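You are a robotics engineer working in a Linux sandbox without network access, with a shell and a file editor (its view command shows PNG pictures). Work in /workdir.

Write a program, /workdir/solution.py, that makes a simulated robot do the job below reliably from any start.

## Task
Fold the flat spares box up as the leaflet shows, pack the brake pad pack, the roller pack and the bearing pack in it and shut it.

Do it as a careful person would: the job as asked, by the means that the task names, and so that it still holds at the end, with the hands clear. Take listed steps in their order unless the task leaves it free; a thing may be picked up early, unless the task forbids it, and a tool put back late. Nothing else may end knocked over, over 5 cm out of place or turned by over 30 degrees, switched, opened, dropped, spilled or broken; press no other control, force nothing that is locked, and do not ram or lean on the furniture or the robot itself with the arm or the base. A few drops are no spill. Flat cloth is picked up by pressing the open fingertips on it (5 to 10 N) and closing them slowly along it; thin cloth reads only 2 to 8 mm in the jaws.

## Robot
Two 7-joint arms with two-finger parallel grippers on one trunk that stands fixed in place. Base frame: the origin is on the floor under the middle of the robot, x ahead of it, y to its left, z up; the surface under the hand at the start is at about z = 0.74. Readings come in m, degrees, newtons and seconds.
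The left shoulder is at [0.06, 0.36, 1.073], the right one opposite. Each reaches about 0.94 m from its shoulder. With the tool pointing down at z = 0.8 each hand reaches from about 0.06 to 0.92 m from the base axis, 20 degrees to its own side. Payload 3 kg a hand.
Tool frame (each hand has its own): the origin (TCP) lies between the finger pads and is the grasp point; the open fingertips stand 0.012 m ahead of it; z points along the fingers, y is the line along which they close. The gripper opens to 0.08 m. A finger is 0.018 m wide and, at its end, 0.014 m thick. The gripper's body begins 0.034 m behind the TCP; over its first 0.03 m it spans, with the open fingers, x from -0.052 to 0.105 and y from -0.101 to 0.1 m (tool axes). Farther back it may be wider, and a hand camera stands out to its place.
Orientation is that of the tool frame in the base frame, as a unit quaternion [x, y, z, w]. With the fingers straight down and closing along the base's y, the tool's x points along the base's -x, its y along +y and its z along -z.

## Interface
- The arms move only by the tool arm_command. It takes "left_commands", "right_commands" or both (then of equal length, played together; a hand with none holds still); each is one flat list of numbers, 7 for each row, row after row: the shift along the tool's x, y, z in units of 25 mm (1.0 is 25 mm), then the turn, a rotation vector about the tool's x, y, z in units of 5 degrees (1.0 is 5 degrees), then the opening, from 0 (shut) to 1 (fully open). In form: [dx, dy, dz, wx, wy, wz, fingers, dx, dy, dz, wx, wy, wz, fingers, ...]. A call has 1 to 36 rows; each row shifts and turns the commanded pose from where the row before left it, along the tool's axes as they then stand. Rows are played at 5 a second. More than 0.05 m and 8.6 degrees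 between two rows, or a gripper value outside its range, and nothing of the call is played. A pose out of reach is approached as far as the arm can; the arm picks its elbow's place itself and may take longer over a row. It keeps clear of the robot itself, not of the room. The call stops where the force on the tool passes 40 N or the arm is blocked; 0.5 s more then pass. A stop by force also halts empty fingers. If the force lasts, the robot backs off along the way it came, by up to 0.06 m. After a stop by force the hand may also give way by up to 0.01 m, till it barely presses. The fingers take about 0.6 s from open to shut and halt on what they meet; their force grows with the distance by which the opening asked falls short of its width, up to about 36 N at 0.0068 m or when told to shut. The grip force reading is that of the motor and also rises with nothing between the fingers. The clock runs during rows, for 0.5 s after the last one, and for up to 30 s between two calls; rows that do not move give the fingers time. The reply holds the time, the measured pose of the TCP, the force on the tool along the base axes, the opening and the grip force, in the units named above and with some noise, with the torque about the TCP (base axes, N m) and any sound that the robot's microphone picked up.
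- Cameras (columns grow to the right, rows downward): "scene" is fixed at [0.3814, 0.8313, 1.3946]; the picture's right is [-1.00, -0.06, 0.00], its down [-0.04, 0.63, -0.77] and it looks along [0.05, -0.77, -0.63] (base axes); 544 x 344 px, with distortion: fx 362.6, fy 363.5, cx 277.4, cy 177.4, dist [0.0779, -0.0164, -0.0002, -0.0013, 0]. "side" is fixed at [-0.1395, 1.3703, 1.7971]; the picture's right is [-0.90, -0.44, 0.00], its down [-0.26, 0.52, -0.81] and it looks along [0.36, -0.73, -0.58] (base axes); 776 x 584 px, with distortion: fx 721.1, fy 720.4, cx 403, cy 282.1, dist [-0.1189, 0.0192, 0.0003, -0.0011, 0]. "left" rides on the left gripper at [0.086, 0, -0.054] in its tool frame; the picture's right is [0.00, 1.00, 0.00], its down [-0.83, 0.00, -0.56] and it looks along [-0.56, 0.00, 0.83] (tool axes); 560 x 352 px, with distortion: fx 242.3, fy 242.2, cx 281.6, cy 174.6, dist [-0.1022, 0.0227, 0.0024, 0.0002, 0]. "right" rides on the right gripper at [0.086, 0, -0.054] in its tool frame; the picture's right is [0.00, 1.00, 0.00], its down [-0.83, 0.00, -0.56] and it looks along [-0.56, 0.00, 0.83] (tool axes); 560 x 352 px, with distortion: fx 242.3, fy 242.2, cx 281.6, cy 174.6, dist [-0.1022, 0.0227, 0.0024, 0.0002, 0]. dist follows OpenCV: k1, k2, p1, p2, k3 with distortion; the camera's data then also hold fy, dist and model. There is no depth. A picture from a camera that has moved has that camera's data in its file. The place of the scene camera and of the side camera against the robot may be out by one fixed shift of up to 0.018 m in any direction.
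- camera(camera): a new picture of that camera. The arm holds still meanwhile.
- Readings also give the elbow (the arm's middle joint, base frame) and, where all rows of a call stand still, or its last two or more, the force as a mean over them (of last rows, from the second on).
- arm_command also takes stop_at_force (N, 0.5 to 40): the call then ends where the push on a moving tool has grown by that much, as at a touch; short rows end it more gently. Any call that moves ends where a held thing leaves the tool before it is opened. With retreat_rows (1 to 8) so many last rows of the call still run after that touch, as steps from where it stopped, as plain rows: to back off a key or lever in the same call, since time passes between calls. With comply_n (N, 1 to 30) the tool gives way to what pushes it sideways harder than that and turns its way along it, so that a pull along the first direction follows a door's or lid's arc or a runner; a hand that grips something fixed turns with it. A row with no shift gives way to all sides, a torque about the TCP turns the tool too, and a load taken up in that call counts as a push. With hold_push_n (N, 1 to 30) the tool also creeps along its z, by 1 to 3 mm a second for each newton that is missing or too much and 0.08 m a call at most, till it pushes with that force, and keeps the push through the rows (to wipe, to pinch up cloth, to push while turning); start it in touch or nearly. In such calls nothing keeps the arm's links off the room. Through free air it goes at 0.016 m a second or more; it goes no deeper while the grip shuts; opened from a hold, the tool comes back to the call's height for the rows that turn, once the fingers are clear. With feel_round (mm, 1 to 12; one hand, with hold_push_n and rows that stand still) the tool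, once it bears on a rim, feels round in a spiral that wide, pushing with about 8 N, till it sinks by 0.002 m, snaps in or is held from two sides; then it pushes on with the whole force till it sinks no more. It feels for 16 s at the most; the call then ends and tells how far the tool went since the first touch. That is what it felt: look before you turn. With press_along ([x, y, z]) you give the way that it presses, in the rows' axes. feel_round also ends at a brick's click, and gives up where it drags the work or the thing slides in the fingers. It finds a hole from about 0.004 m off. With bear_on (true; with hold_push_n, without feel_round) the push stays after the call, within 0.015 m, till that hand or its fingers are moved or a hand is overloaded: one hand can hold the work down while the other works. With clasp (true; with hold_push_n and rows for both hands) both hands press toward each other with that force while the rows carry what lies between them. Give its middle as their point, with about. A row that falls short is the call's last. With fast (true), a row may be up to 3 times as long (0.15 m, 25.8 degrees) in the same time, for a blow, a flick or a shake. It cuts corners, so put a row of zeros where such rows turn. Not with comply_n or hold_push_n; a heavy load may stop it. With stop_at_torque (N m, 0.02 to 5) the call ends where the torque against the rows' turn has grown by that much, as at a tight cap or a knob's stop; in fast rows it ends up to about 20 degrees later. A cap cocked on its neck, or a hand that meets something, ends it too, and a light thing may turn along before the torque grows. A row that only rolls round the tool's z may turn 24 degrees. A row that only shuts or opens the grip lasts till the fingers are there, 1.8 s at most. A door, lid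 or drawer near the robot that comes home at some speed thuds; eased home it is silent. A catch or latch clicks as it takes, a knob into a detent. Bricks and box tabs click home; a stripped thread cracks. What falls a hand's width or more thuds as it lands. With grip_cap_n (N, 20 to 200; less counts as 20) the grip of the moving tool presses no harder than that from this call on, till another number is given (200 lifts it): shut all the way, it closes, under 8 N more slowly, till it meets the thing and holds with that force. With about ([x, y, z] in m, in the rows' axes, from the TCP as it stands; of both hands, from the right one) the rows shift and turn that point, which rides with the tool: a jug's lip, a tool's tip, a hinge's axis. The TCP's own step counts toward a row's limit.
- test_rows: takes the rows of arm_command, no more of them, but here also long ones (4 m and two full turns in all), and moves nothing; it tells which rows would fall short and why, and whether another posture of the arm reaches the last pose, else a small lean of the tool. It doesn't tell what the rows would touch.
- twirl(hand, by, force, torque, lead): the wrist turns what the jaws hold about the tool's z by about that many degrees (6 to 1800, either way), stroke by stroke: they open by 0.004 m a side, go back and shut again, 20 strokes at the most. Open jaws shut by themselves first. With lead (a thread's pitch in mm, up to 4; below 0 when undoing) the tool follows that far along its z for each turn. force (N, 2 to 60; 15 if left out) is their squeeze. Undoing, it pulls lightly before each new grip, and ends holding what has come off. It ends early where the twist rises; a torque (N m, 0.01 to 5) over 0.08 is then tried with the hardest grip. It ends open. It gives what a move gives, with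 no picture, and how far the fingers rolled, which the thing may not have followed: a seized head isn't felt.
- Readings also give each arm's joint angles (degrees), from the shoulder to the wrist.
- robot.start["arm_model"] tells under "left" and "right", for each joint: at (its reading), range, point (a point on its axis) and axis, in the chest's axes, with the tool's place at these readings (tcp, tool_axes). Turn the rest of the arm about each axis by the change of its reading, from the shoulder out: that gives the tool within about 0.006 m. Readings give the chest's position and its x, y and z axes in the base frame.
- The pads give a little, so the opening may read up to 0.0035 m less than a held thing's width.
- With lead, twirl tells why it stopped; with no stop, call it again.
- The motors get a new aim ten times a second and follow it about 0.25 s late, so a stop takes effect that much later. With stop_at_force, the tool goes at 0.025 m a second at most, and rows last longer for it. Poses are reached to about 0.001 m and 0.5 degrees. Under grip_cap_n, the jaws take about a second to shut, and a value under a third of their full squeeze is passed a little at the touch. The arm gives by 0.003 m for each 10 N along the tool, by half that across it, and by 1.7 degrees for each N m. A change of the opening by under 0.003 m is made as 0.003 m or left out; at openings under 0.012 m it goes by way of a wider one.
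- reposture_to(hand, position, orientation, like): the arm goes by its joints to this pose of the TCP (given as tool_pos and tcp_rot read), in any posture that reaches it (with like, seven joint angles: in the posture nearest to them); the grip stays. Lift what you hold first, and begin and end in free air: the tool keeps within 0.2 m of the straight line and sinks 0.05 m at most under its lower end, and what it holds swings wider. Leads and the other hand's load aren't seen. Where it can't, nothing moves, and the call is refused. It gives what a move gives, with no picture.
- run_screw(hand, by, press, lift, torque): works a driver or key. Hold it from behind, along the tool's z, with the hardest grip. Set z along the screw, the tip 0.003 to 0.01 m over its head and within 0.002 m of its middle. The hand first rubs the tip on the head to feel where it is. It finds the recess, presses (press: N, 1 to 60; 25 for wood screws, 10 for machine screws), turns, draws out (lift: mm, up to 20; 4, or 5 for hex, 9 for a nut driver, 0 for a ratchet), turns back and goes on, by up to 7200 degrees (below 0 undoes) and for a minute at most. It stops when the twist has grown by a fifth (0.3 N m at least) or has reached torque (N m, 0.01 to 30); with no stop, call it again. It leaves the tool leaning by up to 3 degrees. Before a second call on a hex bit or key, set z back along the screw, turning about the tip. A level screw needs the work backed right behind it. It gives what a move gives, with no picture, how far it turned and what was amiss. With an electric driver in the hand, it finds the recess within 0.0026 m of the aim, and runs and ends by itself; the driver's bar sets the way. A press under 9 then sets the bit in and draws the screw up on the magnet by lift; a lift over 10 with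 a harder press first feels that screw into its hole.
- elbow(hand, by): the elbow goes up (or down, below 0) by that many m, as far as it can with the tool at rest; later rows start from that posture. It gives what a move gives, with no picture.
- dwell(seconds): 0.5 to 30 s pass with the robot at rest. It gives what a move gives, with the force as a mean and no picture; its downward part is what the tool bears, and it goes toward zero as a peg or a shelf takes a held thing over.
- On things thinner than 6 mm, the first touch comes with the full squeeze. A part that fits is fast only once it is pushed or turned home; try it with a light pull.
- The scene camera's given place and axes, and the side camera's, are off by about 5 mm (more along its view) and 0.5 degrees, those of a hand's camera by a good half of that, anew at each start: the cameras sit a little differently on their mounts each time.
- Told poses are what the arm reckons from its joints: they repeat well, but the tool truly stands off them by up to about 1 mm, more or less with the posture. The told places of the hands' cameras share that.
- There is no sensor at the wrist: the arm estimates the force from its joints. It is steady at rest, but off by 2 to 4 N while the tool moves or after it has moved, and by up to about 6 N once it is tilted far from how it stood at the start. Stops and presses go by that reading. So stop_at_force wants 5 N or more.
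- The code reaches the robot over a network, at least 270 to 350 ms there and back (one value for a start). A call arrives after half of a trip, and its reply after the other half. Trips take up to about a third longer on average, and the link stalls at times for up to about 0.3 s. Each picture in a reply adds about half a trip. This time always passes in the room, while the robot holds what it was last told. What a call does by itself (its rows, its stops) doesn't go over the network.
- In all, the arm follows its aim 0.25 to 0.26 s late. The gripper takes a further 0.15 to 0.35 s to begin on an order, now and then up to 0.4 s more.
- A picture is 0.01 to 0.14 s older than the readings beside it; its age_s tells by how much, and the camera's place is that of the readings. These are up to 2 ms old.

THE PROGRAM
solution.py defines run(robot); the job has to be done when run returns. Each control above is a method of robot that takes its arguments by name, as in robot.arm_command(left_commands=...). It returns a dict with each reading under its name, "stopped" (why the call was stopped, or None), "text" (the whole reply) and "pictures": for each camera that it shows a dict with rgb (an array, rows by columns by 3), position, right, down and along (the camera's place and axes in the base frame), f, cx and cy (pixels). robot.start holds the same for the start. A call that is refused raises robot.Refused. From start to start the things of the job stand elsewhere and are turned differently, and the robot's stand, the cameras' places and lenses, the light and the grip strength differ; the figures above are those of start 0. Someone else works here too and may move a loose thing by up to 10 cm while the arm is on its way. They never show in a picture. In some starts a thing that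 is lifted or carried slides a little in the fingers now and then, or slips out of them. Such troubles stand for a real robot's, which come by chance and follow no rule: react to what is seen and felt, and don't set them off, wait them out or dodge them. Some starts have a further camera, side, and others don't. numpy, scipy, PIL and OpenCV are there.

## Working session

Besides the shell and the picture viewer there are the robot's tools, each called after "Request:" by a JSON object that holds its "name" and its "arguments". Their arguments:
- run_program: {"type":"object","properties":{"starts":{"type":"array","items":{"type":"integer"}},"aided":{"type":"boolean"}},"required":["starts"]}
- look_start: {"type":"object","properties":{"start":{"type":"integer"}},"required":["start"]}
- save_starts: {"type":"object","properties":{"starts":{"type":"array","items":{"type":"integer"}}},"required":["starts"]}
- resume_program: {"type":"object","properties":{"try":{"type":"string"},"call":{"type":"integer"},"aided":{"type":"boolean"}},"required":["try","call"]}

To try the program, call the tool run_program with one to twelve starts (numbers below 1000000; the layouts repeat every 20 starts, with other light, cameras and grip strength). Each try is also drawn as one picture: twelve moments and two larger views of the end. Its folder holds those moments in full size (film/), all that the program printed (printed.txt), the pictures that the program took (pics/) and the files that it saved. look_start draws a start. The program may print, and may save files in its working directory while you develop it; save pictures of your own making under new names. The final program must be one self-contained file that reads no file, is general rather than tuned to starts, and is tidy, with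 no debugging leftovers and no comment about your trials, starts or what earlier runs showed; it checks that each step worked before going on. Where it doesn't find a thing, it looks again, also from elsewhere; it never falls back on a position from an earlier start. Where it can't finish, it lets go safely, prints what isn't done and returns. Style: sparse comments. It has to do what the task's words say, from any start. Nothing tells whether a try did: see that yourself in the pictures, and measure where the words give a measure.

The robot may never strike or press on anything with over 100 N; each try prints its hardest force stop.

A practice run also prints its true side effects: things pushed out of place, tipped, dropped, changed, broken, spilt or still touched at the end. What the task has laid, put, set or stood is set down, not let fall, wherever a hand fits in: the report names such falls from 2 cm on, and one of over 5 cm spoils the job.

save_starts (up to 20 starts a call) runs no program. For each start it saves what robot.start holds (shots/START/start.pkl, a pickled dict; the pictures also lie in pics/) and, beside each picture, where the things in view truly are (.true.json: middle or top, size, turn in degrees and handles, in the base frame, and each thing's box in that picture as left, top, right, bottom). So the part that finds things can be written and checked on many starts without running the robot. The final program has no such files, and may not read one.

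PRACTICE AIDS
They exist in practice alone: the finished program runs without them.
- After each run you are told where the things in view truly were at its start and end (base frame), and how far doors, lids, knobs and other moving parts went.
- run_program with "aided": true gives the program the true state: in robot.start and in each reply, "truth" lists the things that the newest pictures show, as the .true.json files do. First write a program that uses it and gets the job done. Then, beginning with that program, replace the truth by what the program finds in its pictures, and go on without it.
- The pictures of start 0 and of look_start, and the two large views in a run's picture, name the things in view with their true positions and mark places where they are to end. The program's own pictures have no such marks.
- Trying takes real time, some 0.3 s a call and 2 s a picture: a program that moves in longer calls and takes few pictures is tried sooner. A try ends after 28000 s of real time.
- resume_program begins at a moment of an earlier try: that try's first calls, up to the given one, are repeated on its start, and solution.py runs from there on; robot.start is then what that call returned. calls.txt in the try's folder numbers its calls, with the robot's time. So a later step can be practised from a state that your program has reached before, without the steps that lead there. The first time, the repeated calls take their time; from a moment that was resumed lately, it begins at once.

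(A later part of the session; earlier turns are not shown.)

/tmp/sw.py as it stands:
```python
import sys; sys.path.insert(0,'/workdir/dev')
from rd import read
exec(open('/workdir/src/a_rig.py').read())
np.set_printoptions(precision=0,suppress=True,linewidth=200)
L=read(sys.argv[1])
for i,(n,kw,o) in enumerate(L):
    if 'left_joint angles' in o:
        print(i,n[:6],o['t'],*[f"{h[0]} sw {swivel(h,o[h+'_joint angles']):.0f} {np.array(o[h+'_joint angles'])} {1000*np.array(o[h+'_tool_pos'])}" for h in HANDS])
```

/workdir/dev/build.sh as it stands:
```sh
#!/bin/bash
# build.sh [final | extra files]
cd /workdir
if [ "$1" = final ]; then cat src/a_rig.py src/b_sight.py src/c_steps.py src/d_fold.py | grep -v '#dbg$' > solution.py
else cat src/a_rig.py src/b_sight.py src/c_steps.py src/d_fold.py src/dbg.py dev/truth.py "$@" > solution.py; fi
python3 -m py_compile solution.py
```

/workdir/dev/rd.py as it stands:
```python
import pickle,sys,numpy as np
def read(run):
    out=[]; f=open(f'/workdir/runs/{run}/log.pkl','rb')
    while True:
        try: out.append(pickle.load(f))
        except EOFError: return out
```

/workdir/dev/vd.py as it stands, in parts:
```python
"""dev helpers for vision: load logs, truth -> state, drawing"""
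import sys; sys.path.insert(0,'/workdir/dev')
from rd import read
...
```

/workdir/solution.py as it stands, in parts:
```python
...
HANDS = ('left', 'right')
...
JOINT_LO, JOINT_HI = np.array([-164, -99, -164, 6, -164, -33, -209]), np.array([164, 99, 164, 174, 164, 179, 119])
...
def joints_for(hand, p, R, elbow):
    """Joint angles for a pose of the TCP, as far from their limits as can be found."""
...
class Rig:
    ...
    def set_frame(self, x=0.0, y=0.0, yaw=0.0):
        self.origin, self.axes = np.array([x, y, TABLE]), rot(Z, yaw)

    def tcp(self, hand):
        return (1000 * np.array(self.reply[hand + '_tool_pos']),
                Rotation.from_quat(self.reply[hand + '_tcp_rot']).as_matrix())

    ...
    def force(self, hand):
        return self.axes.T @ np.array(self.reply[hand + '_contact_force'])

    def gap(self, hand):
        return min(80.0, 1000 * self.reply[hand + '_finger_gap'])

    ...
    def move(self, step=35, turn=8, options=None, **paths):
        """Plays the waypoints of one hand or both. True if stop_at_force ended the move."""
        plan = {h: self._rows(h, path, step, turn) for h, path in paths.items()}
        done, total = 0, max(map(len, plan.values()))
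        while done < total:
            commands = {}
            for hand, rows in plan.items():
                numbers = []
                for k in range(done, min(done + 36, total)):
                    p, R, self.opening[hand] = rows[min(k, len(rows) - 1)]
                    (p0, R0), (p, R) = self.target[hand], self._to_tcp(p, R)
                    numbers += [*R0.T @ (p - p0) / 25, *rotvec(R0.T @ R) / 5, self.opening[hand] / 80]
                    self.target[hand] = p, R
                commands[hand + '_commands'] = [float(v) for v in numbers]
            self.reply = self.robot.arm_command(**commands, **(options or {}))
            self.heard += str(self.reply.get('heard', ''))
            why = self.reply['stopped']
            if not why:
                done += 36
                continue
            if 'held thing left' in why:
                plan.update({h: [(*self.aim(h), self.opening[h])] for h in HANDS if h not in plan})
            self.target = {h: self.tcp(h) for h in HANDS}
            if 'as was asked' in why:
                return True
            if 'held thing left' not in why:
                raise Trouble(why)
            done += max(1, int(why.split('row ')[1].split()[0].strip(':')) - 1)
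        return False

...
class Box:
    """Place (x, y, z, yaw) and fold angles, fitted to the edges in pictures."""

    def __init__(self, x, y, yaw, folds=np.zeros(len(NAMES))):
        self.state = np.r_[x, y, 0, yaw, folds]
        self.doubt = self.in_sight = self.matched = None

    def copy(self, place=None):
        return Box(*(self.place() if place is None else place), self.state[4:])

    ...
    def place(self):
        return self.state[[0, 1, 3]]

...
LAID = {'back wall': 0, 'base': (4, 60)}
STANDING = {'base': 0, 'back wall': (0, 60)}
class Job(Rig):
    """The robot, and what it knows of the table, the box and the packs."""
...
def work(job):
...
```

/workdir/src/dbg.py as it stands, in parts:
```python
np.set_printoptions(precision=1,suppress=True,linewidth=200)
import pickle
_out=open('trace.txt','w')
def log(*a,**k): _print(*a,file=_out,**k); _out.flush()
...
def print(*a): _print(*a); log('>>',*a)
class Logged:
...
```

Request:
{"name": "run_program", "arguments": {"starts": [12], "aided": true}}

```text
start 12: the program crashed; ended at 0 s after 0 calls; force stops 0; side effects: none; picture: runs/069_start12/film.png
truly, at the start (base frame, m): flat spares box middle [0.414, 0.204, 0.741], turned 11.0 degrees; brake pad pack middle [0.306, -0.018, 0.75], turned -65.0 degrees; flat spares box inside top [0.414, 0.206, 0.743], turned 11.0 degrees; roller pack middle [0.348, -0.141, 0.75], turned 43.0 degrees; bearing pack middle [0.459, -0.095, 0.749], turned -122.0 degrees; leaflet middle [0.715, 0.253, 0.873], turned -92.0 degrees; flat spares box inner wall middle [0.447, 0.035, 0.741], turned to -0.0 degrees (shut 90.0, open 0.0); flat spares box right side middle [0.53, 0.227, 0.741], turned to 0.0 degrees (shut 90.0, open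 0.0); flat spares box right back ear middle [0.508, 0.338, 0.741], turned to 0.0 degrees (shut 90.0, open 0.0); flat spares box wall top middle [0.442, 0.064, 0.741], turned to -0.0 degrees (shut 90.0, open 0.0); flat spares box right front ear middle [0.552, 0.117, 0.741], turned to -0.0 degrees (shut 90.0, open 0.0); flat spares box front wall middle [0.436, 0.093, 0.741], turned to -0.0 degrees (shut 90.0, open 0.0); flat spares box right lid wing middle [0.477, 0.446, 0.741], turned to 0.0 degrees (shut 90.0, open 0.0); flat spares box back wall middle [0.393, 0.316, 0.741], turned to -0.0 degrees (shut 90.0, open 0.0); flat spares box left front ear middle [0.32, 0.071, 0.741], turned to -0.0 degrees (shut 90.0, open 0.0); flat spares box lid middle [0.372, 0.422, 0.741], turned to 0.0 degrees (shut 90.0, open 0.0)
truly, at the end (base frame, m): flat spares box middle [0.414, 0.204, 0.741], turned 11.0 degrees; brake pad pack middle [0.306, -0.018, 0.75], turned -65.0 degrees; flat spares box inside top [0.414, 0.206, 0.743], turned 11.0 degrees; roller pack middle [0.348, -0.141, 0.75], turned 43.0 degrees; bearing pack middle [0.459, -0.095, 0.749], turned -122.0 degrees; leaflet middle [0.715, 0.253, 0.873], turned -92.0 degrees; flat spares box inner wall middle [0.447, 0.035, 0.741], turned to -0.0 degrees (shut 90.0, open 0.0); flat spares box right side middle [0.53, 0.227, 0.741], turned to 0.0 degrees (shut 90.0, open 0.0); flat spares box right back ear middle [0.508, 0.338, 0.741], turned to 0.0 degrees (shut 90.0, open 0.0); flat spares box wall top middle [0.442, 0.064, 0.741], turned to -0.0 degrees (shut 90.0, open 0.0); flat spares box right front ear middle [0.552, 0.117, 0.741], turned to -0.0 degrees (shut 90.0, open 0.0); flat spares box front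 wall middle [0.436, 0.093, 0.741], turned to -0.0 degrees (shut 90.0, open 0.0); flat spares box right lid wing middle [0.477, 0.446, 0.741], turned to 0.0 degrees (shut 90.0, open 0.0); flat spares box back wall middle [0.393, 0.316, 0.741], turned to -0.0 degrees (shut 90.0, open 0.0); flat spares box left front ear middle [0.32, 0.071, 0.741], turned to -0.0 degrees (shut 90.0, open 0.0); flat spares box lid middle [0.372, 0.422, 0.741], turned to 0.0 degrees (shut 90.0, open 0.0)
truly, parts that move: flat spares box inner wall turns from 90 (shut) to 0 (open) degrees: -0 at the start, -0 to -0 on the way, -0 at the end; flat spares box right side turns from 90 (shut) to 0 (open) degrees: 0 at the start, 0 to 0 on the way, 0 at the end; flat spares box right back ear turns from 90 (shut) to 0 (open) degrees: 0 at the start, 0 to 0 on the way, 0 at the end; flat spares box wall top turns from 90 (shut) to 0 (open) degrees: -0 at the start, -0 to -0 on the way, -0 at the end; flat spares box right front ear turns from 90 (shut) to 0 (open) degrees: -0 at the start, -0 to -0 on the way, -0 at the end; flat spares box front wall turns from 90 (shut) to 0 (open) degrees: -0 at the start, -0 to -0 on the way, -0 at the end; flat spares box right lid wing turns from 90 (shut) to 0 (open) degrees: 0 at the start, 0 to 0 on the way, 0 at the end; flat spares box back wall turns from 90 (shut) to 0 (open) degrees: -0 at the start, -0 to -0 on the way, -0 at the end
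Traceback (most recent call last):
  File "solution.py", line 1449, in run
    def run(robot): _run(Logged(robot))
                    ~~~~^^^^^^^^^^^^^^^
  File "solution.py", line 1400, in run
    work(job)
    ~~~~^^^^^
  File "solution.py", line 1370, in work
    job.insist('find the box and the packs', survey)
    ~~~~~~~~~~^^^^^^^^^^^^^^^^^^^^^^^^^^^^^^^^^^^^^^
  File "solution.py", line 1445, in _dinsist
    pickle.dump({k:v for k,v in g.__dict__.items() if k not in('robot','reply')},open(f'job_{g.robot.n}.pkl','wb'))
    ~~~~~~~~~~~^^^^^^^^^^^^^^^^^^^^^^^^^^^^^^^^^^^^^^^^^^^^^^^^^^^^^^^^^^^^^^^^^^^^^^^^^^^^^^^^^^^^^^^^^^^^^^^^^^^^
_pickle.PicklingError: Can't pickle <class '<run_path>.Mounts'>: import of module '<run_path>' failed
```

```bash
cd /workdir; cat $(ls -d runs/* | tail -1)/trace.txt | cut -c1-200
```

```text
== find the box and the packs c0 t0 -0 -1
```

```bash
cd /workdir; python3 - <<'EOF'
s=open('src/dbg.py').read()
s=s.replace("import pickle\n","import pickle,sys,types\n_m=sys.modules['sol']=types.ModuleType('sol')\nfor _c in (Mounts,Box,Table,Bench,Pack): _c.__module__='sol'; setattr(_m,_c.__name__,_c)\n")
open('src/dbg.py','w').write(s)
EOF
dev/build.sh
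cat > dev/smoke.py <<'EOF'
"""kinematic mock: replays the survey of a logged run, then fakes everything; reports unreachable poses"""
import sys,os; sys.path.insert(0,'/workdir/dev')
from rd import read
os.makedirs('/tmp/smoke',exist_ok=True); os.chdir('/tmp/smoke')
exec(open('/workdir/solution.py').read())
L=read(sys.argv[1]); pics=[o for n,kw,o in L if n=='camera']
class Fake:
    Refused=KeyError; start=L[0][2]
    def __init__(s): s.r={k:v for k,v in s.start.items() if k not in('pictures','truth')}; s.r['stopped']=None; s.poses=[]
    def camera(s,camera): return pics.pop(0) if pics else 1/0
    def dwell(s,seconds): s.r['t']+=seconds; return dict(s.r)
    def reposture_to(s,hand,position,orientation,like): s.r[hand+'_tool_pos']=position; s.r[hand+'_tcp_rot']=orientation; s.r['t']+=3; return dict(s.r)
    def arm_command(s,**kw):
        for h in HANDS:
            if h+'_commands' not in kw: continue
            p=1000*np.array(s.r[h+'_tool_pos']); R=Rotation.from_quat(s.r[h+'_tcp_rot']).as_matrix(); rows=np.reshape(kw[h+'_commands'],(-1,7))
            for r in rows:
                assert np.linalg.norm(r[:3])<2 and np.linalg.norm(r[3:6])*5<8.6 and 0<=r[6]<=1,r
                p=p+R@r[:3]*25; R=R@Rotation.from_rotvec(np.radians(r[3:6]*5)).as_matrix()
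            s.r[h+'_tool_pos']=p/1000; s.r[h+'_tcp_rot']=Rotation.from_matrix(R).as_quat()
            s.r[h+'_finger_gap']=max(r[6]*80,job.packs and h=='right' and 47*(cur[0] in(clear_away,pack_in)) or 9*(cur[0] in(raise_back_wall,stand_tray)))/1000
            s.r[h+'_contact_force']=[0,0,4*max(0,743+12-p[2])]
            if len(sys.argv)>2:
                q=max((np.array(joints_for(h,p,R,e)) for e in (10,45)),key=lambda q:min((q-JOINT_LO).min(),(JOINT_HI-q).min())); m=min((q-JOINT_LO).min(),(JOINT_HI-q).min())
                if m<5: print('TIGHT',cur[0].__name__,h,p,q.round())
        s.r['t']+=0.2*len(rows)+0.9; return dict(s.r)
cur=[None]; job=Job(Logged(Fake())); real=Job.look; seen=set()
def look(g,*gs,hands=HANDS):
    if cur[0] is survey: return real(g,*gs,hands=hands)
    for n,v in (gs[0] if gs else {}).items():
        k=(cur[0],n,cur[1]); g.box[n]=v if np.size(v)==1 else (15 if v[1]==40 else min(v[1]-1,90) if k in seen else g.box[n]); seen.add(k)
    if cur[0] is raise_back_wall and gs[0] is LAID: g.box['base']=34
    if cur[0] is stand_tray: g.box['back wall']=32*(gs[0] is STANDING); g.box['base']=34*(gs[0] is LAID)
    g.set_frame(*g.box.place()); return []
Job.look=look; _cal=Job.calibrate; Job.calibrate=lambda g,v: v and _cal(g,v)
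see_pack=lambda g,n: (setattr(g.packs[n],'score',1),g.packs[n])[1]
_le=lift_edge
def lift_edge(*a):
    try: return _le(*a)
    except Trouble: return 0
_in=Job.insist
def ins(g,what,step,*a,**k):
    cur[:]=[step,a]; _in(g,what,step,*a,**k)
    if step is survey: print('bench',g.bench.flat,g.bench.laid,g.bench.standing,g.table.near)
    if step is clear_away: print(a,g.packs[a[0]].at)
Job.insist=ins
work(job); print('t',job.reply['t'],job.robot.n)
EOF
python3 dev/smoke.py 068_start12 ik
```

```text
bench [410.   50.    9.4] [505.6 -15.7  25. ] [480  10   8] 260
('brake pad pack',) [ 384.  -264.    10.5]
('roller pack',) [ 504. -244.   10.]
('bearing pack',) [ 612.  -192.     9.5]
TIGHT raise_back_wall left [391.  164.6 913.2] [ -29.   46.   11.  147. -100.  -33. -101.]
t 737.9999999999994 310
```

Request:
{"name": "run_program", "arguments": {"starts": [12], "aided": true}}

```text
start 12: the program ran to its end; ended at 596 s after 268 calls; force stops 5, the hardest at 47 N; side effects: none; picture: runs/070_start12/film.png
truly, at the start (base frame, m): flat spares box middle [0.414, 0.204, 0.741], turned 11.0 degrees; brake pad pack middle [0.306, -0.018, 0.75], turned -65.0 degrees; flat spares box inside top [0.414, 0.206, 0.743], turned 11.0 degrees; roller pack middle [0.348, -0.141, 0.75], turned 43.0 degrees; bearing pack middle [0.459, -0.095, 0.749], turned -122.0 degrees; leaflet middle [0.715, 0.253, 0.873], turned -92.0 degrees; flat spares box inner wall middle [0.447, 0.035, 0.741], turned to -0.0 degrees (shut 90.0, open 0.0); flat spares box right side middle [0.53, 0.227, 0.741], turned to 0.0 degrees (shut 90.0, open 0.0); flat spares box right back ear middle [0.508, 0.338, 0.741], turned to 0.0 degrees (shut 90.0, open 0.0);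 flat spares box wall top middle [0.442, 0.064, 0.741], turned to -0.0 degrees (shut 90.0, open 0.0); flat spares box right front ear middle [0.552, 0.117, 0.741], turned to -0.0 degrees (shut 90.0, open 0.0); flat spares box front wall middle [0.436, 0.093, 0.741], turned to -0.0 degrees (shut 90.0, open 0.0); flat spares box right lid wing middle [0.477, 0.446, 0.741], turned to 0.0 degrees (shut 90.0, open 0.0); flat spares box back wall middle [0.393, 0.316, 0.741], turned to -0.0 degrees (shut 90.0, open 0.0); flat spares box left front ear middle [0.32, 0.071, 0.741], turned to -0.0 degrees (shut 90.0, open 0.0); flat spares box lid middle [0.372, 0.422, 0.741], turned to 0.0 degrees (shut 90.0, open 0.0)
truly, at the end (base frame, m): flat spares box middle [0.417, 0.066, 0.742], turned 10.0 degrees; brake pad pack middle [0.383, -0.265, 0.75], turned -175.0 degrees; flat spares box inside top [0.416, 0.068, 0.743], turned 10.0 degrees; roller pack middle [0.503, -0.244, 0.75], turned 5.0 degrees; bearing pack middle [0.61, -0.192, 0.749], turned -174.0 degrees; flat spares box inner wall middle [0.435, -0.032, 0.797], turned to 69.9 degrees (shut 90.0, open 0.0); flat spares box wall top middle [0.439, -0.056, 0.783], turned to 39.7 degrees (shut 90.0, open 0.0); flat spares box front wall middle [0.436, -0.037, 0.761], turned to 45.7 degrees (shut 90.0, open 0.0); flat spares box left front ear middle [0.371, -0.028, 0.768], turned to 87.4 degrees (shut 90.0, open 0.0); flat spares box right front ear middle [0.493, -0.006, 0.768], turned to 87.3 degrees (shut 90.0, open 0.0); flat spares box left back ear middle [0.341, 0.136, 0.768], turned to 92.7 degrees (shut 90.0, open 0.0); flat spares box right back ear middle [0.463, 0.158, 0.768], turned to 92.4 degrees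 (shut 90.0, open 0.0); flat spares box back wall middle [0.396, 0.178, 0.742], turned to -0.8 degrees (shut 90.0, open 0.0); flat spares box lid middle [0.376, 0.284, 0.741], turned to 0.6 degrees (shut 90.0, open 0.0); flat spares box left side middle [0.327, 0.05, 0.768], turned to 90.5 degrees (shut 90.0, open 0.0); flat spares box right side middle [0.506, 0.083, 0.768], turned to 90.5 degrees (shut 90.0, open 0.0)
truly, parts that move: flat spares box inner wall turns from 90 (shut) to 0 (open) degrees: -0 at the start, -0.9 to 120.4 on the way, 69.9 at the end; flat spares box right side turns from 90 (shut) to 0 (open) degrees: 0 at the start, 0 to 156.5 on the way, 90.5 at the end; flat spares box right back ear turns from 90 (shut) to 0 (open) degrees: 0 at the start, -61.5 to 157.2 on the way, 92.4 at the end; flat spares box wall top turns from 90 (shut) to 0 (open) degrees: -0 at the start, -0.2 to 69.7 on the way, 39.7 at the end; flat spares box right front ear turns from 90 (shut) to 0 (open) degrees: -0 at the start, -64.2 to 137.8 on the way, 87.3 at the end; flat spares box front wall turns from 90 (shut) to 0 (open) degrees: -0 at the start, -0.1 to 91.1 on the way, 45.7 at the end; flat spares box right lid wing turns from 90 (shut) to 0 (open) degrees: 0 at the start, 0 to 0.3 on the way, 0.3 at the end; flat spares box back wall turns from 90 (shut) to 0 (open) degrees: -0 at the start, -0.9 to 6.8 on the way, -0.8 at the end
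Not done yet: slide the blank within reach of both hands (stopped in row 19 (left hand): the force on the tool passed its limit at 40 N (the readings are from after the stop); the commanded pose is now the measured one).
Not done yet: fold in the back ears (stopped in row 9 (left hand): the force on the tool passed its limit at 40 N (the readings are from after the stop); the commanded pose is now the measured one).
Not done yet: lock the inner wall.
Not done yet: lock the inner wall (stopped in row 8 (right hand): the force on the tool passed its limit at 45 N (the readings are from after the stop); the commanded pose is now the measured one).
Not done yet: lock the inner wall (stopped in row 9 (right hand): the force on the tool passed its limit at 47 N (the readings are from after the stop); the commanded pose is now the measured one).
Not done yet: lock the inner wall (stopped in row 8 (right hand): the force on the tool passed its limit at 43 N (the readings are from after the stop); the commanded pose is now the measured one).
Stopped; not done: lock the inner wall, and the steps after it.
```

```bash
cd /workdir; cat $(ls -d runs/* | tail -1)/trace.txt | cut -c1-200
```

```text
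== find the box and the packs c0 t0 -0 -1
find_box 0.912578 12.0 [412 204   0]
LOOK c6 t7 [411.8 205.5  11.2] 255/275 err [-2.4  1.2  0.1] 
== move the brake pad pack out of the way c6 t7 5 4
  pack brake pad pack [306.5 -17.   10.5] 115 [80. 50. 21.] 0.80 -65.0 0
  pack brake pad pack [305.3 -16.3  10.5] 115 [80. 50. 21.] 0.81 -65.0 0
  load 49.8 [ 0.9 -1.6  1.5]
  load 49.8 [ 1.1 -1.  -0.1]
  load 49.8 [-1.5  0.6 -0.1]
  put [ 384.2 -264.8   11.1] [ 0.  -1.7  2.5]
== move the roller pack out of the way c20 t35 4 -1
  pack roller pack [ 347.8 -138.9   10. ] 45 [68. 46. 20.] 0.85 -139.0 0
  pack roller pack [ 348.1 -138.7   10. ] 43 [68. 46. 20.] 0.86 -135.0 0
  load 45.6 [ 1.  -1.   1.2]
  load 45.6 [1.  0.4 1.9]
  load 45.6 [0.1 0.8 0.9]
  put [ 504.4 -243.9   11.5] [ 0.  -0.4  5.4]
== move the bearing pack out of the way c34 t58 4 -0
  pack bearing pack [458.  -93.5   9.5] 149 [48. 48. 19.] 0.89 -121.0 0
  pack bearing pack [459.3 -92.    9.5] 147 [48. 48. 19.] 0.91 -121.0 0
  load 47.7 [ 0.5 -0.2  3.3]
  load 47.7 [-0.2  0.5  0.1]
  load 47.7 [-0.1  0.3  0.4]
  put [ 613.  -191.7   11.7] [-0.3  0.   3.1]
== slide the blank within reach of both hands c48 t82 4 -2
LOOK c51 t86 [413.9 204.7  11.2] 233/246 err [-0.4  0.5  0.1] 
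  press left [ 0.1 -0.3  4.3] [-1.4 -1.6 13. ] -1.2
  press right [ 0.6 -0.   6.2] [-4.1 -4.  15.5] 2.7
>> Not done yet: slide the blank within reach of both hands (stopped in row 19 (left hand): the force on the tool passed its limit at 40 N (the readings are from after the stop); the commanded pose is
UNSURE [401.5 193.1  -0.1   9.2   0.9  -0.2  -0.4   0.4   0.3   0.4   0.2   0.7  -0.2  -0.3  -0.3  -0.2   0.1  -0.3   0.1] 30.0 242.0 [0.8 2.2 0.3 0.3]
find_box 0.957228 9.236620576614904 [412 104   0]
LOOK c65 t111 [415.9 104.3  10.2] 213/221 err [-0.7  0.5 -0. ] 
  press left [ 0.7 -0.   4.3] [-3.4  0.7 12.7] -0.9000000000000002
  press right [ 0.3 -0.2  5.5] [-2.1 -1.4 14.6] 2.8000000000000003
LOOK c76 t132 [413.4  59.4   9.4] 248/260 err [-0.6 -0.   0.1] 
== fold up the far side wall c78 t143 54 37
LOOK c81 t144 [413.   60.8   9.4] 172/172 err [-0.9  1.5  0.1] fs 0+1 fbe 0+0 ffe 0+0
  press right [0.9 0.2 8.4] [ 0.9 -4.7 23.2] 0.2
  lift left lev -0.0 z 1.3 edge -0.3 give 4.1 push 8.4
  top r -1.6 [13.5  1.1  4.3]
LOOK c98 t176 [410.9  61.3  10. ] 69/69 err [-0.3  1.   0.3] fs 11-0
  bend [ 5.  -0.1  8. ] [ 8.6  4.3 19.4]
  ## top [ 0.  -0.3  1. ] 10.0 0 fbe=-29 ffe=-29 fs=148 wt=1
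LOOK c105 t199 [410.8  62.    9.8] 153/156 err [-0.4  1.6  0.1] fs 93-1 fbe -34-0 ffe -35+1
== fold up the near side wall c105 t199 53 29
LOOK c109 t204 [411.1  62.    9.8] 196/198 err [-0.2  1.5  0. ] ns 0+1 nbe 0+1 nfe 0+0
  press left [ 0.5 -0.5  7.1] [-4.8  6.5 22.8] -0.5
  lift right lev 0.4 z 0.5 edge -1.9 give 3.2 push 8.2
  top r -2.1 [-13.6  -1.1   4.9]
LOOK c127 t236 [415.5  61.9   9.8] 73/73 err [0.1 1.9 0.1] ns 8-0
  bend [-4.8  1.1  7.1] [-13.7  -4.8  22. ]
  ## top [-0.8 -1.8  1. ] 10.0 0 nbe=-35 nfe=-35 ns=150 fbe=-34 ffe=-35 fs=93
LOOK c134 t259 [414.4  61.5  10. ] 179/180 err [-0.4  1.6  0.1] ns 93-1 nbe -38+0 nfe -38+0
== fold in the back ears c135 t263 58 43
LOOK c138 t266 [414.2  60.5  10. ] 158/166 err [-0.6  0.6  0.1] fbe -34-2 nbe -38-2
  press right [-0.4 -0.1  7.5] [-3.4 -4.5 24.2] 2.3
  ## pinched [ 0.7 -0.6  2. ] 10.0 0 nbe=-38 nfe=-38 ns=93 fbe=-34 ffe=-35 fs=92
>> Not done yet: fold in the back ears (stopped in row 9 (left hand): the force on the tool passed its limit at 40 N (the readings are from after the stop); the commanded pose is now the measured one)
LOOK c151 t294 [414.5  60.6  10. ] 161/167 err [-0.5  0.4  0.1] fbe -34-2 nbe -38-2
  press right [ 0.3 -0.   7.7] [-3.8 -4.9 25.2] 2.3
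  ## pinched [ 1.4 -0.9  1. ] 10.0 0 nbe=158 nfe=-38 ns=89 fbe=-34 ffe=-35 fs=89
  ## pinched [ 1.4 -0.9  2. ] 10.0 0 nbe=93 nfe=-38 ns=88 fbe=157 ffe=-35 fs=92
LOOK c167 t345 [413.9  60.4  10.2] 144/163 err [-0.4 -0.1  0.1] fbe 93+1 nbe 93+1
== fold in the front ears c167 t345 -36 54
LOOK c170 t349 [413.9  60.8  10.1] 155/167 err [-0.5  0.4  0. ] ffe -35-0 nfe -38-1
  press left [-0.5 -1.   6.1] [-2.  -3.  20.9] -2.4
  ## pinched [0.2 0.1 2. ] 10.0 0 nbe=93 nfe=-38 ns=88 fbe=93 ffe=138 fs=89
  ## pinched [0.2 0.1 2. ] 10.0 0 nbe=93 nfe=138 ns=87 fbe=93 ffe=81 fs=86
LOOK c185 t396 [414.   61.   10.2] 141/159 err [-0.4  0.3  0. ] ffe 81-1 nfe 81-1
== fold up the front wall c185 t396 -26 48
LOOK c188 t400 [414.   60.9  10.2] 112/130 err [-0.5  0.2  0.1] nfe 81-4 fw 0+2
  press left [-1.1  0.3  5.9] [-4.1 -0.1 21. ] -2.6
  lift right lev 0.5 z 1.4 edge -1.6 give 3.9 push 10.0
  top r -2.3 [  0.3 -11.2   2.5]
  lift right lev 0.5 z 0.6 edge 0.2 give 4.1 push 7.9
  top r -4.3 [-0.8 -5.3  1.2]
LOOK c213 t452 [413.5  63.2  10.4] 31/32 err [-1.4  1.5  0.2] nfe 81-4 fw 10+1
  bend [-0.1 -0.3  0.6] [-0.1 -3.2  1.1]
  ## top [ 1.6  0.6 23. ] 10.0 11 bw=7 fw=77 iw=2 nbe=93 nfe=88 ns=85 lid=5 fbe=93 ffe=88 fs=86 wt=6
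LOOK c220 t472 [414.7  61.5  10.4] 129/146 err [-0.2 -0.   0.1] fw 40+4 wt 3-4
== lock the inner wall c220 t472 -23 49
  press left [-0.9 -0.   5.9] [-3.1 -0.2 23.2] -0.5
  ## over [0.3 0.4 1. ] 10.0 0 fw=91 iw=30 nbe=93 nfe=98 ns=85 fbe=92 ffe=98 fs=84 wt=58
  ## 160 [0.3 0.4 1. ] 10.0 0 fw=89 iw=102 nbe=93 nfe=90 ns=87 fbe=92 ffe=90 fs=87 wt=55
  ## pinched [0.3 0.4 2. ] 10.0 0 bw=-1 fw=90 iw=120 nbe=93 nfe=90 ns=87 fbe=92 ffe=90 fs=88 wt=59
[ 1.3  0.1 -0.2] [1.8 1.6 2.9] 8.8 
  ## pressed [0.3 0.4 2. ] 10.0 0 fw=90 iw=108 nbe=93 nfe=90 ns=87 fbe=92 ffe=90 fs=88 wt=70
[ 1.5  1.  11.3] [-5.1 -6.1 32.4] 
LOOK c239 t524 [415.3  62.4  10.5] 89/110 err [0.3 0.7 0.3] ffe 86-6 nfe 86-4 fw 52-3 wt 40-40 iw 70+1
>> Not done yet: lock the inner wall.
  press left [-1.1 -0.6  5.5] [-1.8 -0.3 22.8] -2.2
  ## over [-0.4 -0.3  2. ] 10.0 0 fw=52 iw=73 nbe=93 nfe=86 ns=88 fbe=92 ffe=86 fs=88 wt=41
>> Not done yet: lock the inner wall (stopped in row 8 (right hand): the force on the tool passed its limit at 45 N (the readings are from after the stop); the commanded pose is now the measured one).
  press left [ 0.2 -0.4  5.9] [-3.5 -1.4 22.3] -1.2
  ## over [0.8 0.5 2. ] 10.0 0 fw=49 iw=72 nbe=93 nfe=87 ns=90 fbe=92 ffe=87 fs=90 wt=40
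>> Not done yet: lock the inner wall (stopped in row 9 (right hand): the force on the tool passed its limit at 47 N (the readings are from after the stop); the commanded pose is now the measured one).
  press left [-0.8  0.   6.7] [-4.5 -1.5 24.3] -0.6
  ## over [1.1 2.4 2. ] 10.0 0 bw=-1 fw=46 iw=72 nbe=93 nfe=87 ns=90 fbe=92 ffe=87 fs=90 wt=40
>> Not done yet: lock the inner wall (stopped in row 8 (right hand): the force on the tool passed its limit at 43 N (the readings are from after the stop); the commanded pose is now the measured one).
>> Stopped; not done: lock the inner wall, and the steps after it.
```

```bash
cd /workdir; python3 /tmp/sw.py 070_start12 | awk '($1>=49 && $1<=62) || ($1>=135 && $1<=170)' | cut -c1-150; python3 - <<'EOF'
import sys; sys.path.insert(0,'/workdir/dev')
from rd import read
L=read('070_start12')
for i in list(range(56,60))+list(range(141,148)):
    n,kw,o=L[i]; print(i,n,len(kw.get('left_commands',[]))//7,o.get('left_contact_force'),[l for l in o['text'].split('\n') if 'short' in l or 'reach' in l or 'limit' in l][:2])
EOF
```

```text
49 arm_co 86.4 l sw 6 [  18.  -13.  -29.  166.   14.   26. -101.] [405. 400. 882.] r sw 9 [ 25.  22.  24. 125.   2.  28. -56.] [437.  90. 882.]
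52 arm_co 89.0 l sw -8 [  25.   18.  -24.  155.   75.   20. -150.] [406. 399. 766.] r sw 9 [ 25.  22.  24. 125.   2.  28. -56.] [436.  90. 882.]
53 arm_co 91.5 l sw -8 [  24.   20.  -22.  154.   78.   20. -152.] [406. 399. 757.] r sw 9 [ 25.  22.  24. 125.   2.  28. -56.] [436.  90. 882.]
54 arm_co 92.7 l sw -8 [  24.   20.  -22.  154.   78.   20. -152.] [406. 399. 757.] r sw 9 [ 25.  22.  24. 125.   2.  28. -56.] [436.  90. 882.]
55 arm_co 93.9 l sw -8 [  24.   21.  -22.  154.   78.   20. -153.] [406. 399. 757.] r sw 9 [ 25.  22.  24. 125.   2.  28. -56.] [436.  90. 882.]
56 arm_co 95.5 l sw -8 [  24.   21.  -22.  154.   78.   20. -153.] [406. 399. 757.] r sw 11 [ 30.  37.  18. 122.  -2.  15. -56.] [437.  89. 767.]
57 arm_co 97.9 l sw -8 [  24.   21.  -22.  154.   78.   20. -153.] [406. 399. 757.] r sw 11 [ 30.  38.  17. 122.  -2.  15. -56.] [437.  90. 757.]
58 arm_co 99.3 l sw -8 [  24.   21.  -22.  154.   78.   20. -153.] [406. 399. 757.] r sw 11 [ 31.  38.  17. 122.  -2.  15. -56.] [437.  90. 757.]
59 arm_co 100.5 l sw -8 [  24.   21.  -22.  154.   78.   20. -153.] [406. 399. 757.] r sw 11 [ 31.  38.  17. 122.  -2.  15. -56.] [437.  90. 757.]
60 arm_co 105.0 l sw -4 [  33.   20.  -12.  153.   84.   14. -141.] [407. 284. 757.] r sw 12 [ 15.  32.  22. 138.  -2.   7. -64.] [433. -25. 757.]
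61 arm_co 107.8 l sw 6 [ 26. -20. -17. 166.  10.  30. -80.] [408. 284. 922.] r sw 12 [ 15.  32.  22. 138.  -2.   7. -64.] [433. -26. 757.]
62 arm_co 109.8 l sw 6 [ 26. -20. -17. 166.  10.  30. -80.] [408. 284. 922.] r sw 3 [ -1.   5.  41. 141.  15.  30. -73.] [433. -26. 921.]
135 arm_co 262.7 l sw 58 [ -45.   60.   80.  128.  -54.   66. -101.] [454.  78. 875.] r sw 43 [-55.  43.  88. 148. -62.  50.  22.] [380. -96. 881.]
136 arm_co 265.9 l sw 33 [-85.  33.  99. 159. -55.  41. -17.] [388. 209. 880.] r sw 55 [-59.  56.  83. 143. -68.  50. -26.] [ 445. -116.  876.]
139 arm_co 269.5 l sw 33 [-84.  34.  99. 159. -55.  42. -18.] [388. 209. 880.] r sw 55 [-48.  62.  63. 138. -84.  42. -20.] [ 445. -118.  766.]
140 arm_co 271.9 l sw 33 [-84.  34.  99. 159. -55.  42. -18.] [388. 209. 880.] r sw 55 [-46.  62.  62. 137. -85.  42. -19.] [ 445. -117.  756.]
141 arm_co 273.4 l sw 33 [-84.  34.  99. 159. -55.  42. -18.] [388. 209. 880.] r sw 55 [-46.  62.  62. 137. -85.  42. -19.] [ 445. -117.  756.]
142 arm_co 275.8 l sw 5 [-56.   4.  93. 174. -32.   8. -12.] [254. 150. 810.] r sw 55 [-46.  62.  62. 137. -85.  42. -19.] [ 445. -117.  756.]
143 arm_co 276.9 l sw 5 [-56.   4.  93. 174. -32.   8. -12.] [254. 151. 810.] r sw 55 [-46.  62.  62. 137. -85.  42. -19.] [ 445. -117.  756.]
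144 dwell 283.6 l sw 5 [-56.   4.  93. 174. -32.   8. -12.] [254. 151. 810.] r sw 55 [-46.  62.  62. 137. -85.  42. -19.] [ 445. -117.  756.]
145 arm_co 285.6 l sw 5 [-56.   4.  91. 174. -32.   8. -14.] [261. 156. 810.] r sw 55 [-46.  62.  62. 137. -85.  42. -19.] [ 445. -117.  756.]
146 arm_co 288.5 l sw 17 [-22.  32.  32. 139. -52.  21. -24.] [488. 214. 756.] r sw 55 [-46.  62.  62. 137. -85.  42. -19.] [ 445. -117.  757.]
147 arm_co 290.6 l sw -6 [-53.  -6.  73. 146.  10.  36. -68.] [487. 214. 921.] r sw 55 [-46.  62.  62. 137. -85.  42. -19.] [ 445. -117.  757.]
148 arm_co 292.7 l sw -6 [-53.  -6.  73. 146.  10.  36. -68.] [487. 213. 921.] r sw 55 [-64.  55.  91. 143. -61.  55. -29.] [ 445. -118.  921.]
149 arm_co 294.3 l sw -15 [-31. -17.  63. 162.  32.  30. -77.] [387. 208. 881.] r sw 54 [-59.  55.  82. 143. -67.  50. -28.] [ 445. -117.  876.]
152 arm_co 297.9 l sw -15 [-31. -17.  63. 162.  32.  30. -77.] [387. 208. 881.] r sw 54 [-47.  61.  63. 138. -83.  41. -21.] [ 446. -116.  765.]
153 arm_co 300.4 l sw -15 [-31. -17.  63. 162.  32.  30. -77.] [387. 208. 881.] r sw 54 [-46.  61.  61. 137. -84.  41. -20.] [ 446. -117.  756.]
154 arm_co 301.8 l sw -15 [-31. -17.  63. 162.  32.  30. -77.] [387. 208. 881.] r sw 54 [-46.  61.  61. 137. -84.  41. -20.] [ 446. -117.  756.]
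155 arm_co 303.0 l sw -15 [-31. -17.  63. 162.  32.  30. -77.] [387. 208. 881.] r sw 54 [-46.  61.  61. 137. -84.  41. -20.] [ 446. -117.  756.]
156 arm_co 306.0 l sw -33 [-38. -34. 110. 165.  87.  32. -91.] [252. 149. 788.] r sw 54 [-46.  61.  61. 137. -84.  41. -20.] [ 446. -117.  756.]
157 arm_co 311.8 l sw -39 [-53. -42. 113. 152.  79.  39. -88.] [325.  97. 789.] r sw 54 [-46.  61.  61. 137. -84.  41. -20.] [ 446. -117.  756.]
158 dwell 318.6 l sw -39 [-53. -42. 113. 152.  79.  39. -88.] [325.  97. 789.] r sw 54 [-46.  61.  61. 137. -84.  41. -20.] [ 446. -117.  756.]
159 arm_co 322.2 l sw -37 [-31. -37.  88. 163.  68.  41. -85.] [307. 145. 849.] r sw 54 [-46.  61.  61. 137. -84.  41. -20.] [ 446. -117.  756.]
160 arm_co 324.8 l sw -40 [ -97.  -48.  121.  130.   68.   43. -106.] [536. 202. 789.] r sw 54 [-46.  61.  61. 137. -84.  41. -20.] [ 446. -117.  756.
161 arm_co 330.4 l sw -39 [-86. -46. 121. 133.  68.  41. -96.] [487. 126. 789.] r sw 54 [-46.  61.  61. 137. -84.  41. -20.] [ 446. -116.  756.]
162 dwell 337.2 l sw -39 [-86. -46. 121. 133.  68.  41. -96.] [487. 126. 789.] r sw 54 [-46.  61.  61. 137. -84.  41. -20.] [ 446. -116.  756.]
163 arm_co 341.6 l sw -37 [-80. -39. 108. 140.  60.  44. -97.] [487. 177. 849.] r sw 54 [-46.  61.  61. 137. -84.  41. -21.] [ 446. -116.  756.]
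164 arm_co 343.4 l sw -37 [-80. -39. 108. 140.  60.  44. -97.] [488. 177. 849.] r sw 54 [-60.  55.  82. 143. -67.  49. -28.] [ 446. -117.  877.]
165 arm_co 345.2 l sw -36 [-46. -36.  82. 159.  58.  44. -95.] [388. 208. 881.] r sw 54 [-59.  55.  82. 143. -67.  49. -28.] [ 446. -117.  876.]
168 arm_co 348.8 l sw -28 [ -44.  -29.   76.  162.   67.   39. -108.] [383. 224. 875.] r sw 49 [-49.  49.  83. 138. -65.  56. -21.] [440. -87. 882.]
56 arm_command 0 [-1.4, -2.1, 13.6] []
57 arm_command 0 [-0.9, -1.6, 12.8] []
58 arm_command 0 [-0.5, -1.6, 12.5] []
59 arm_command 0 [-0.5, -1.4, 12.4] []
141 arm_command 0 [-0.4, -0.2, -2.3] []
142 arm_command 7 [0.5, 0.3, -0.1] ["left hand out of reach, approached as far as the arm can: row 7 (row 7: the arm would meet the robot's body; short by 0.021 m and 0.0 degrees)"]
143 arm_command 25 [0.8, -0.1, -0.3] ["left hand out of reach, approached as far as the arm can: row 1 (row 1: the arm would meet the robot's body; short by 0.007 m and 0.0 degrees)"]
144 dwell 0 [0.9, -0.1, -0.4] []
145 arm_command 14 [0.6, 0.9, -3.0] ["left hand out of reach, approached as far as the arm can: row 4 (row 4: the arm would meet the robot's body; short by 0.006 m and 0.0 degrees)"]
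146 arm_command 9 [-0.1, 1.0, -1.0] ['stopped in row 9 (left hand): the force on the tool passed its limit at 40 N (the readings are from after the stop); the commanded pose is now the measured one']
147 arm_command 6 [0.4, 2.5, -0.6] []
```

```bash
cd /workdir; for r in 056 057 058 059 060; do echo == $r; grep -E "over|160|pinch|palm|pressed|wait|click|fw " runs/${r}_start2/printed.txt | tail -14 | cut -c1-150; done; sed -n '/def run/,$p' runs/060_start2/solution.py | head -40
```

```text
== 056
## LOOK sides t 160.9 [0. 0. 1.] 12.0 0 lbe=-42 lfe=-42 ls=95 rbe=-35 rfe=-38 rs=94
## pinched t 184.0 [ 1.  -0.2  1. ] 12.0 0 lbe=156 lfe=-42 ls=89 rbe=-35 rfe=-38 rs=93
## pinched t 204.0 [-1.   0.2  1. ] 12.0 0 lbe=91 lfe=-42 ls=88 rbe=159 rfe=-38 rs=95
## pinched t 232.1 [ 1.  -0.2  1. ] 12.0 0 lbe=91 lfe=-42 ls=88 rbe=94 rfe=138 rs=90
## pinched t 251.4 [0. 0. 2.] 12.0 0 lbe=91 lfe=138 ls=88 rbe=94 rfe=81 rs=87
## over t 329.4 [0. 0. 1.] 12.0 0 fw=91 iw=21 lbe=91 lfe=98 ls=86 rbe=94 rfe=98 rs=87 wt=64
## pinched t 344.0 [0. 0. 1.] 12.0 0 fw=89 iw=98 lbe=90 lfe=90 ls=90 rbe=94 rfe=90 rs=90 wt=74
== 057
90 fw 91 wt 58 iw 31 sides -1 84 ears 100 98 [ 0.9 -0.3  0.6] [-1.  -4.2  2.5] gap 59.5 0.2 
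108 fw 90 wt 55 iw 52 sides 85 84 ears 95 95 [1.1 0.6 1.2] [ 2.6 -1.3  2.4] gap 53.3 1.7 
120 fw 91 wt 56 iw 62 sides 85 85 ears 94 94 [0.9 0.6 2. ] [-0.1 -2.1  3.5] gap 48.9 0.1 
135 fw 91 wt 54 iw 78 sides 86 86 ears 93 93 [1.  0.6 1.9] [ 1.9 -3.2  4.7] gap 41.1 1.4 
150 fw 90 wt 55 iw 92 sides 86 86 ears 92 92 [0.8 0.8 2.2] [ 1.  -3.   5.8] gap 31.5 3.0 
160 fw 89 wt 56 iw 105 sides 87 87 ears 90 90 [0.5 0.2 1.2] [1.8 2.7 1.1] gap 23.4 0.8 
166 fw 89 wt 56 iw 109 sides 87 87 ears 90 90 [0.3 0.8 0.8] [2.2 3.2 3. ] gap 19.8 1.4 
172 fw 90 wt 56 iw 116 sides 87 88 ears 90 90 [ 0.2  0.1 -0.3] [ 1.4  3.  -0.7] gap 16.1 1.8 
shut fw 90 wt 59 iw 121 sides 87 88 ears 90 90 [ 0.2  1.  -0.9] [ 2.8  3.3 -1.7] gap 8.8 23.1 
wait fw 90 wt 59 iw 120 sides 87 88 ears 90 90 [ 0.2  1.  -0.9] [ 2.7  3.4 -1.8] gap 8.8 23.0 
open fw 90 wt 53 iw 115 sides 87 88 ears 90 90 [-0.1  1.3 -0.6] [ 2.   1.6 -0.1] gap 24.2 1.0 
palm fw 90 wt 74 iw 96 sides 87 88 ears 90 90 [0.6 1.3 9.1] [-1.8  0.7 20.7] gap 23.9 0.1 
up fw 52 wt 38 iw 71 sides 87 88 ears 86 86 [-0.1 -0.9 -0.3] [ 1.3  0.1 -0.7] gap 46.3 0.0 
== 058
120 fw 91 wt 56 iw 62 sides 85 85 ears 94 94 [0.9 0.8 1.8] [-0.1 -2.1  3.5] gap 48.9 0.4 
135 fw 91 wt 54 iw 78 sides 86 86 ears 93 93 [1.1 0.7 2.1] [ 1.9 -3.2  4.7] gap 41.1 1.5 
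150 fw 90 wt 55 iw 92 sides 86 86 ears 92 92 [1.  0.7 2.3] [ 1.  -3.   5.8] gap 31.5 3.6 
160 fw 89 wt 55 iw 105 sides 87 87 ears 90 90 [0.3 0.2 1.1] [1.3 2.9 1.2] gap 23.4 0.4 
166 fw 89 wt 56 iw 110 sides 87 87 ears 90 90 [0.4 0.4 1. ] [2.4 2.9 3.4] gap 18.7 1.4 
172 fw 90 wt 56 iw 116 sides 87 88 ears 90 90 [ 0.  -0.1  0.2] [ 1.4  2.8 -0.7] gap 16.1 1.2 
shut fw 90 wt 59 iw 121 sides 87 88 ears 90 90 [ 0.   0.9 -0.6] [ 2.3  2.7 -0.5] gap 8.8 22.9 
light fw 90 wt 57 iw 121 sides 87 88 ears 90 90 [ 0.   1.4 -0.2] [ 0.4  6.5 -2. ] gap 10.1 4.5 
palm11 fw 90 wt 59 iw 119 sides 87 88 ears 90 90 [0.4 0.6 2.2] [ 1.2 -1.2  2.9] gap 9.9 3.4 
palm8 fw 90 wt 59 iw 119 sides 87 88 ears 90 90 [0.3 0.8 4.6] [-0.7 -3.9 10.7] gap 9.9 3.7 
palm5 fw 90 wt 62 iw 116 sides 87 88 ears 90 90 [0.5 1.  7.3] [-3.4 -5.4 18.4] gap 10.1 3.7 
palm2 fw 90 wt 69 iw 109 sides 87 88 ears 90 90 [0.8 0.9 9.7] [-1.6 -5.3 22.2] gap 10.4 5.0 
open fw 89 wt 61 iw 108 sides 87 88 ears 90 90 [ 0.4  1.1 10.8] [0.7 1.1 0.4] gap 24.2 1.0 
up fw 52 wt 37 iw 70 sides 87 88 ears 86 86 [-0.3 -0.1 -0.7] [ 2.2 -1.8 -1.1] gap 46.0 0.1 
== 059
light 9.0 fw 90 wt 58 iw 121 sides -1 88 ears 90 90 [ 0.7 -0.3 -0.5] [ 2.2  5.5 -2.1] gap 9.6 3.0 
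light 8.6 fw 90 wt 59 iw 120 sides -1 88 ears 90 90 [ 0.6 -0.1 -0.9] [ 3.2  2.  -0.8] gap 9.6 3.5 
light 8.2 fw 90 wt 59 iw 120 sides -1 88 ears 90 90 [ 0.6 -0.1 -0.9] [ 3.4  0.3 -0.5] gap 9.4 5.9 
light 7.8 fw 90 wt 58 iw 120 sides -1 88 ears 90 90 [ 0.6 -0.1 -0.6] [ 1.3  0.7 -1.4] gap 9.4 6.2 
light fw 90 wt 59 iw 120 sides -1 88 ears 90 90 [ 0.6 -0.1 -0.5] [ 1.3  0.8 -1. ] gap 9.4 6.1 
palm13 fw 90 wt 60 iw 120 sides -1 88 ears 90 90 [ 0.4 -0.6  1.6] [-0.3  1.   3.1] gap 9.1 5.9 
palm11 fw 90 wt 60 iw 119 sides -1 88 ears 90 90 [ 0.6 -0.6  2.8] [-1.6  0.2  5.8] gap 9.1 5.4 
palm8 fw 90 wt 61 iw 119 sides -1 88 ears 90 90 [ 1.2 -0.3  4.5] [-2.4 -0.5 10.6] gap 9.1 5.4 
palm5 fw 90 wt 63 iw 117 sides -1 88 ears 90 90 [ 1.3 -0.4  7.2] [-1.9 -1.4 18. ] gap 9.1 5.9 
palm2 fw 90 wt 67 iw 113 sides -1 88 ears 90 90 [ 1.6 -0.7  9.7] [-3.2 -2.6 23. ] gap 9.1 6.1 
open fw 89 wt 62 iw 108 sides -1 88 ears 90 90 [ 1.9 -0.5 10.7] [0.3 1.  2. ] gap 24.4 0.7 
up fw 52 wt 37 iw 72 sides -1 88 ears 86 86 [ 0.3 -1.7 -0.2] [ 1.9 -1.1 -0.6] gap 45.5 0.0 
== 060
light fw 90 wt 58 iw 121 sides 88 88 ears -1 -1 [ 0.7 -0.3 -0.5] [ 2.2  5.5 -2.1] gap 9.6 2.8 
palm5 fw 90 wt 62 iw 117 sides 88 88 ears -1 -1 [ 1.1 -0.5  7.4] [-2.1 -0.7 17.4] gap 9.6 2.7 
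palm2 fw 90 wt 73 iw 106 sides 88 88 ears -1 -1 [ 1.2 -0.4  9.2] [-2.9 -1.4 22.3] gap 10.1 4.6 
palm0 fw 90 wt 80 iw 99 sides 89 89 ears -1 -1 [ 1.3 -0.3 10.5] [-3.4 -1.5 25.3] gap 10.4 5.1 click, click
palm-1 fw 90 wt 80 iw 99 sides 89 89 ears -1 -1 [ 1.4 -0.3 11.9] [-4.2 -2.5 28.5] gap 10.4 5.0 click, click
palm-3 fw 90 wt 82 iw 98 sides 89 89 ears -1 -1 [ 1.4 -0.3 13.3] [-5.8 -3.6 33.7] gap 10.4 5.6 click, click
wait fw 90 wt 84 iw 95 sides 89 89 ears -1 -1 [ 1.6 -0.2 13. ] [-4.9 -3.  32.9] gap 10.4 5.4 click, click
eased fw 90 wt 84 iw 96 sides 89 89 ears -1 -1 [ 1.4 -0.8  1.2] [1.6 3.8 2.9] gap 9.6 2.4 click, click
open fw 90 wt 83 iw 96 sides 89 89 ears -1 -1 [ 1.2 -0.9  1.5] [ 0.7  0.1 -1.9] gap 23.4 0.0 click, click
up fw 90 wt 83 iw 96 sides 89 89 ears -1 -1 [ 1.  -2.3  0.1] [ 1.   0.6 -0.2] gap 45.5 0.1 click, click
def run(robot):
    g=Rig(Logged(robot)); look(g,'start',()); g.set_frame()
    g.move(left=[way([420,300,260],att(90))],right=[way([450,-200,260],att(-90))])
    pick(g,'roller pack'); put(g,'roller pack',660,-240,-180+10); g.go('right',way([450,-250,200],att(-90)))
    look(g,'cleared'); slide_blank(g,450,50,15); look(g,'slid')
    sides(g); ears(g); front(g)
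def st(g,t):
    T=g.robot.T; n=lambda k:T[k]['now'] if k in T else -1
    log(t,'fw %.0f wt %.0f iw %.0f sides %.0f %.0f ears %.0f %.0f'%tuple(n(k) for k in('front wall','wall top','inner wall','left side','right side','left front ear','right front ear')),g.lag('right'),g.force('right'),'gap %.1f'%g.gap('right'),g.reply['right_grip_force'],g.heard)
def roll_over(g):
    R = att(-180)
    def at(y, z, gap):
        return way([0, y - gap / 2, z], R, gap)
    def stand(angle, back=0):
        return at(-103.7 - 112 * cos(angle) - 1.4 * sin(angle) - back, 112 * sin(angle) - 1.4 * cos(angle) - 8.6, 60)
    def ray(angle):
        return np.array([sin(angle), cos(angle)])
    def over(angle, gap=None):
        r = np.interp(angle, [50, 80, 90, 105, 180], [43, 52, 44, 47, 41])
        y, z = [-86.5, 54.7] + 6.7 * ray(min(0.7*angle,70)) + r * ray(angle) + 1.4 * ray(angle - 90)
        return at(y - (13.5 if angle < 90 else 0), z, gap or max(0,y + 88.3))
    start = min(g.angle['front wall'] + 2, 70)
    first = stand(start, 12)
    g.go('right', way(first[0] + 40 * Z, R, 60), first)
    g.go('right', *[stand(a) for a in np.linspace(start, 88, 8)], *[over(a, 60) for a in (22, 35, 50, 65, 80, 90)], step=8)
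    g.robot.camera(camera='left'); st(g,90)
    g.go('right', over(100, 60), over(108, 60), over(108), STILL, STILL, step=5); st(g,108)
    for a in (120,135,150,160):
        g.go('right', *[over(b) for b in (a-8,a-4,a)], STILL, STILL, step=5); st(g,a)
    for a in (166,172):
        g.go('right', over(a), STILL, STILL, STILL, step=2); st(g,a)
    g.go('right', way([0,-83.4,16],R,0), STILL, STILL, STILL, step=2); st(g,'shut')
    hold=g.gap('right')+0.7
    g.go('right', way(gap=hold), STILL, STILL, STILL, STILL, step=2); st(g,'light')
    for z in (11,8,5,2):
        g.go('right', way([0, -83.2, z]), STILL, step=1.2); st(g,'palm%d'%z)
    g.go('right', way(gap=24), STILL, STILL, STILL, step=2); st(g,'open')
    g.go('right', way([0, -83.2, 16]), way(gap=46), STILL, STILL, way([0, -83.2, 100])); st(g,'up')
def run(robot):
    g=Rig(Logged(robot)); sink(g,'left',6.4); look(g,'start'); roll_over(g)
```

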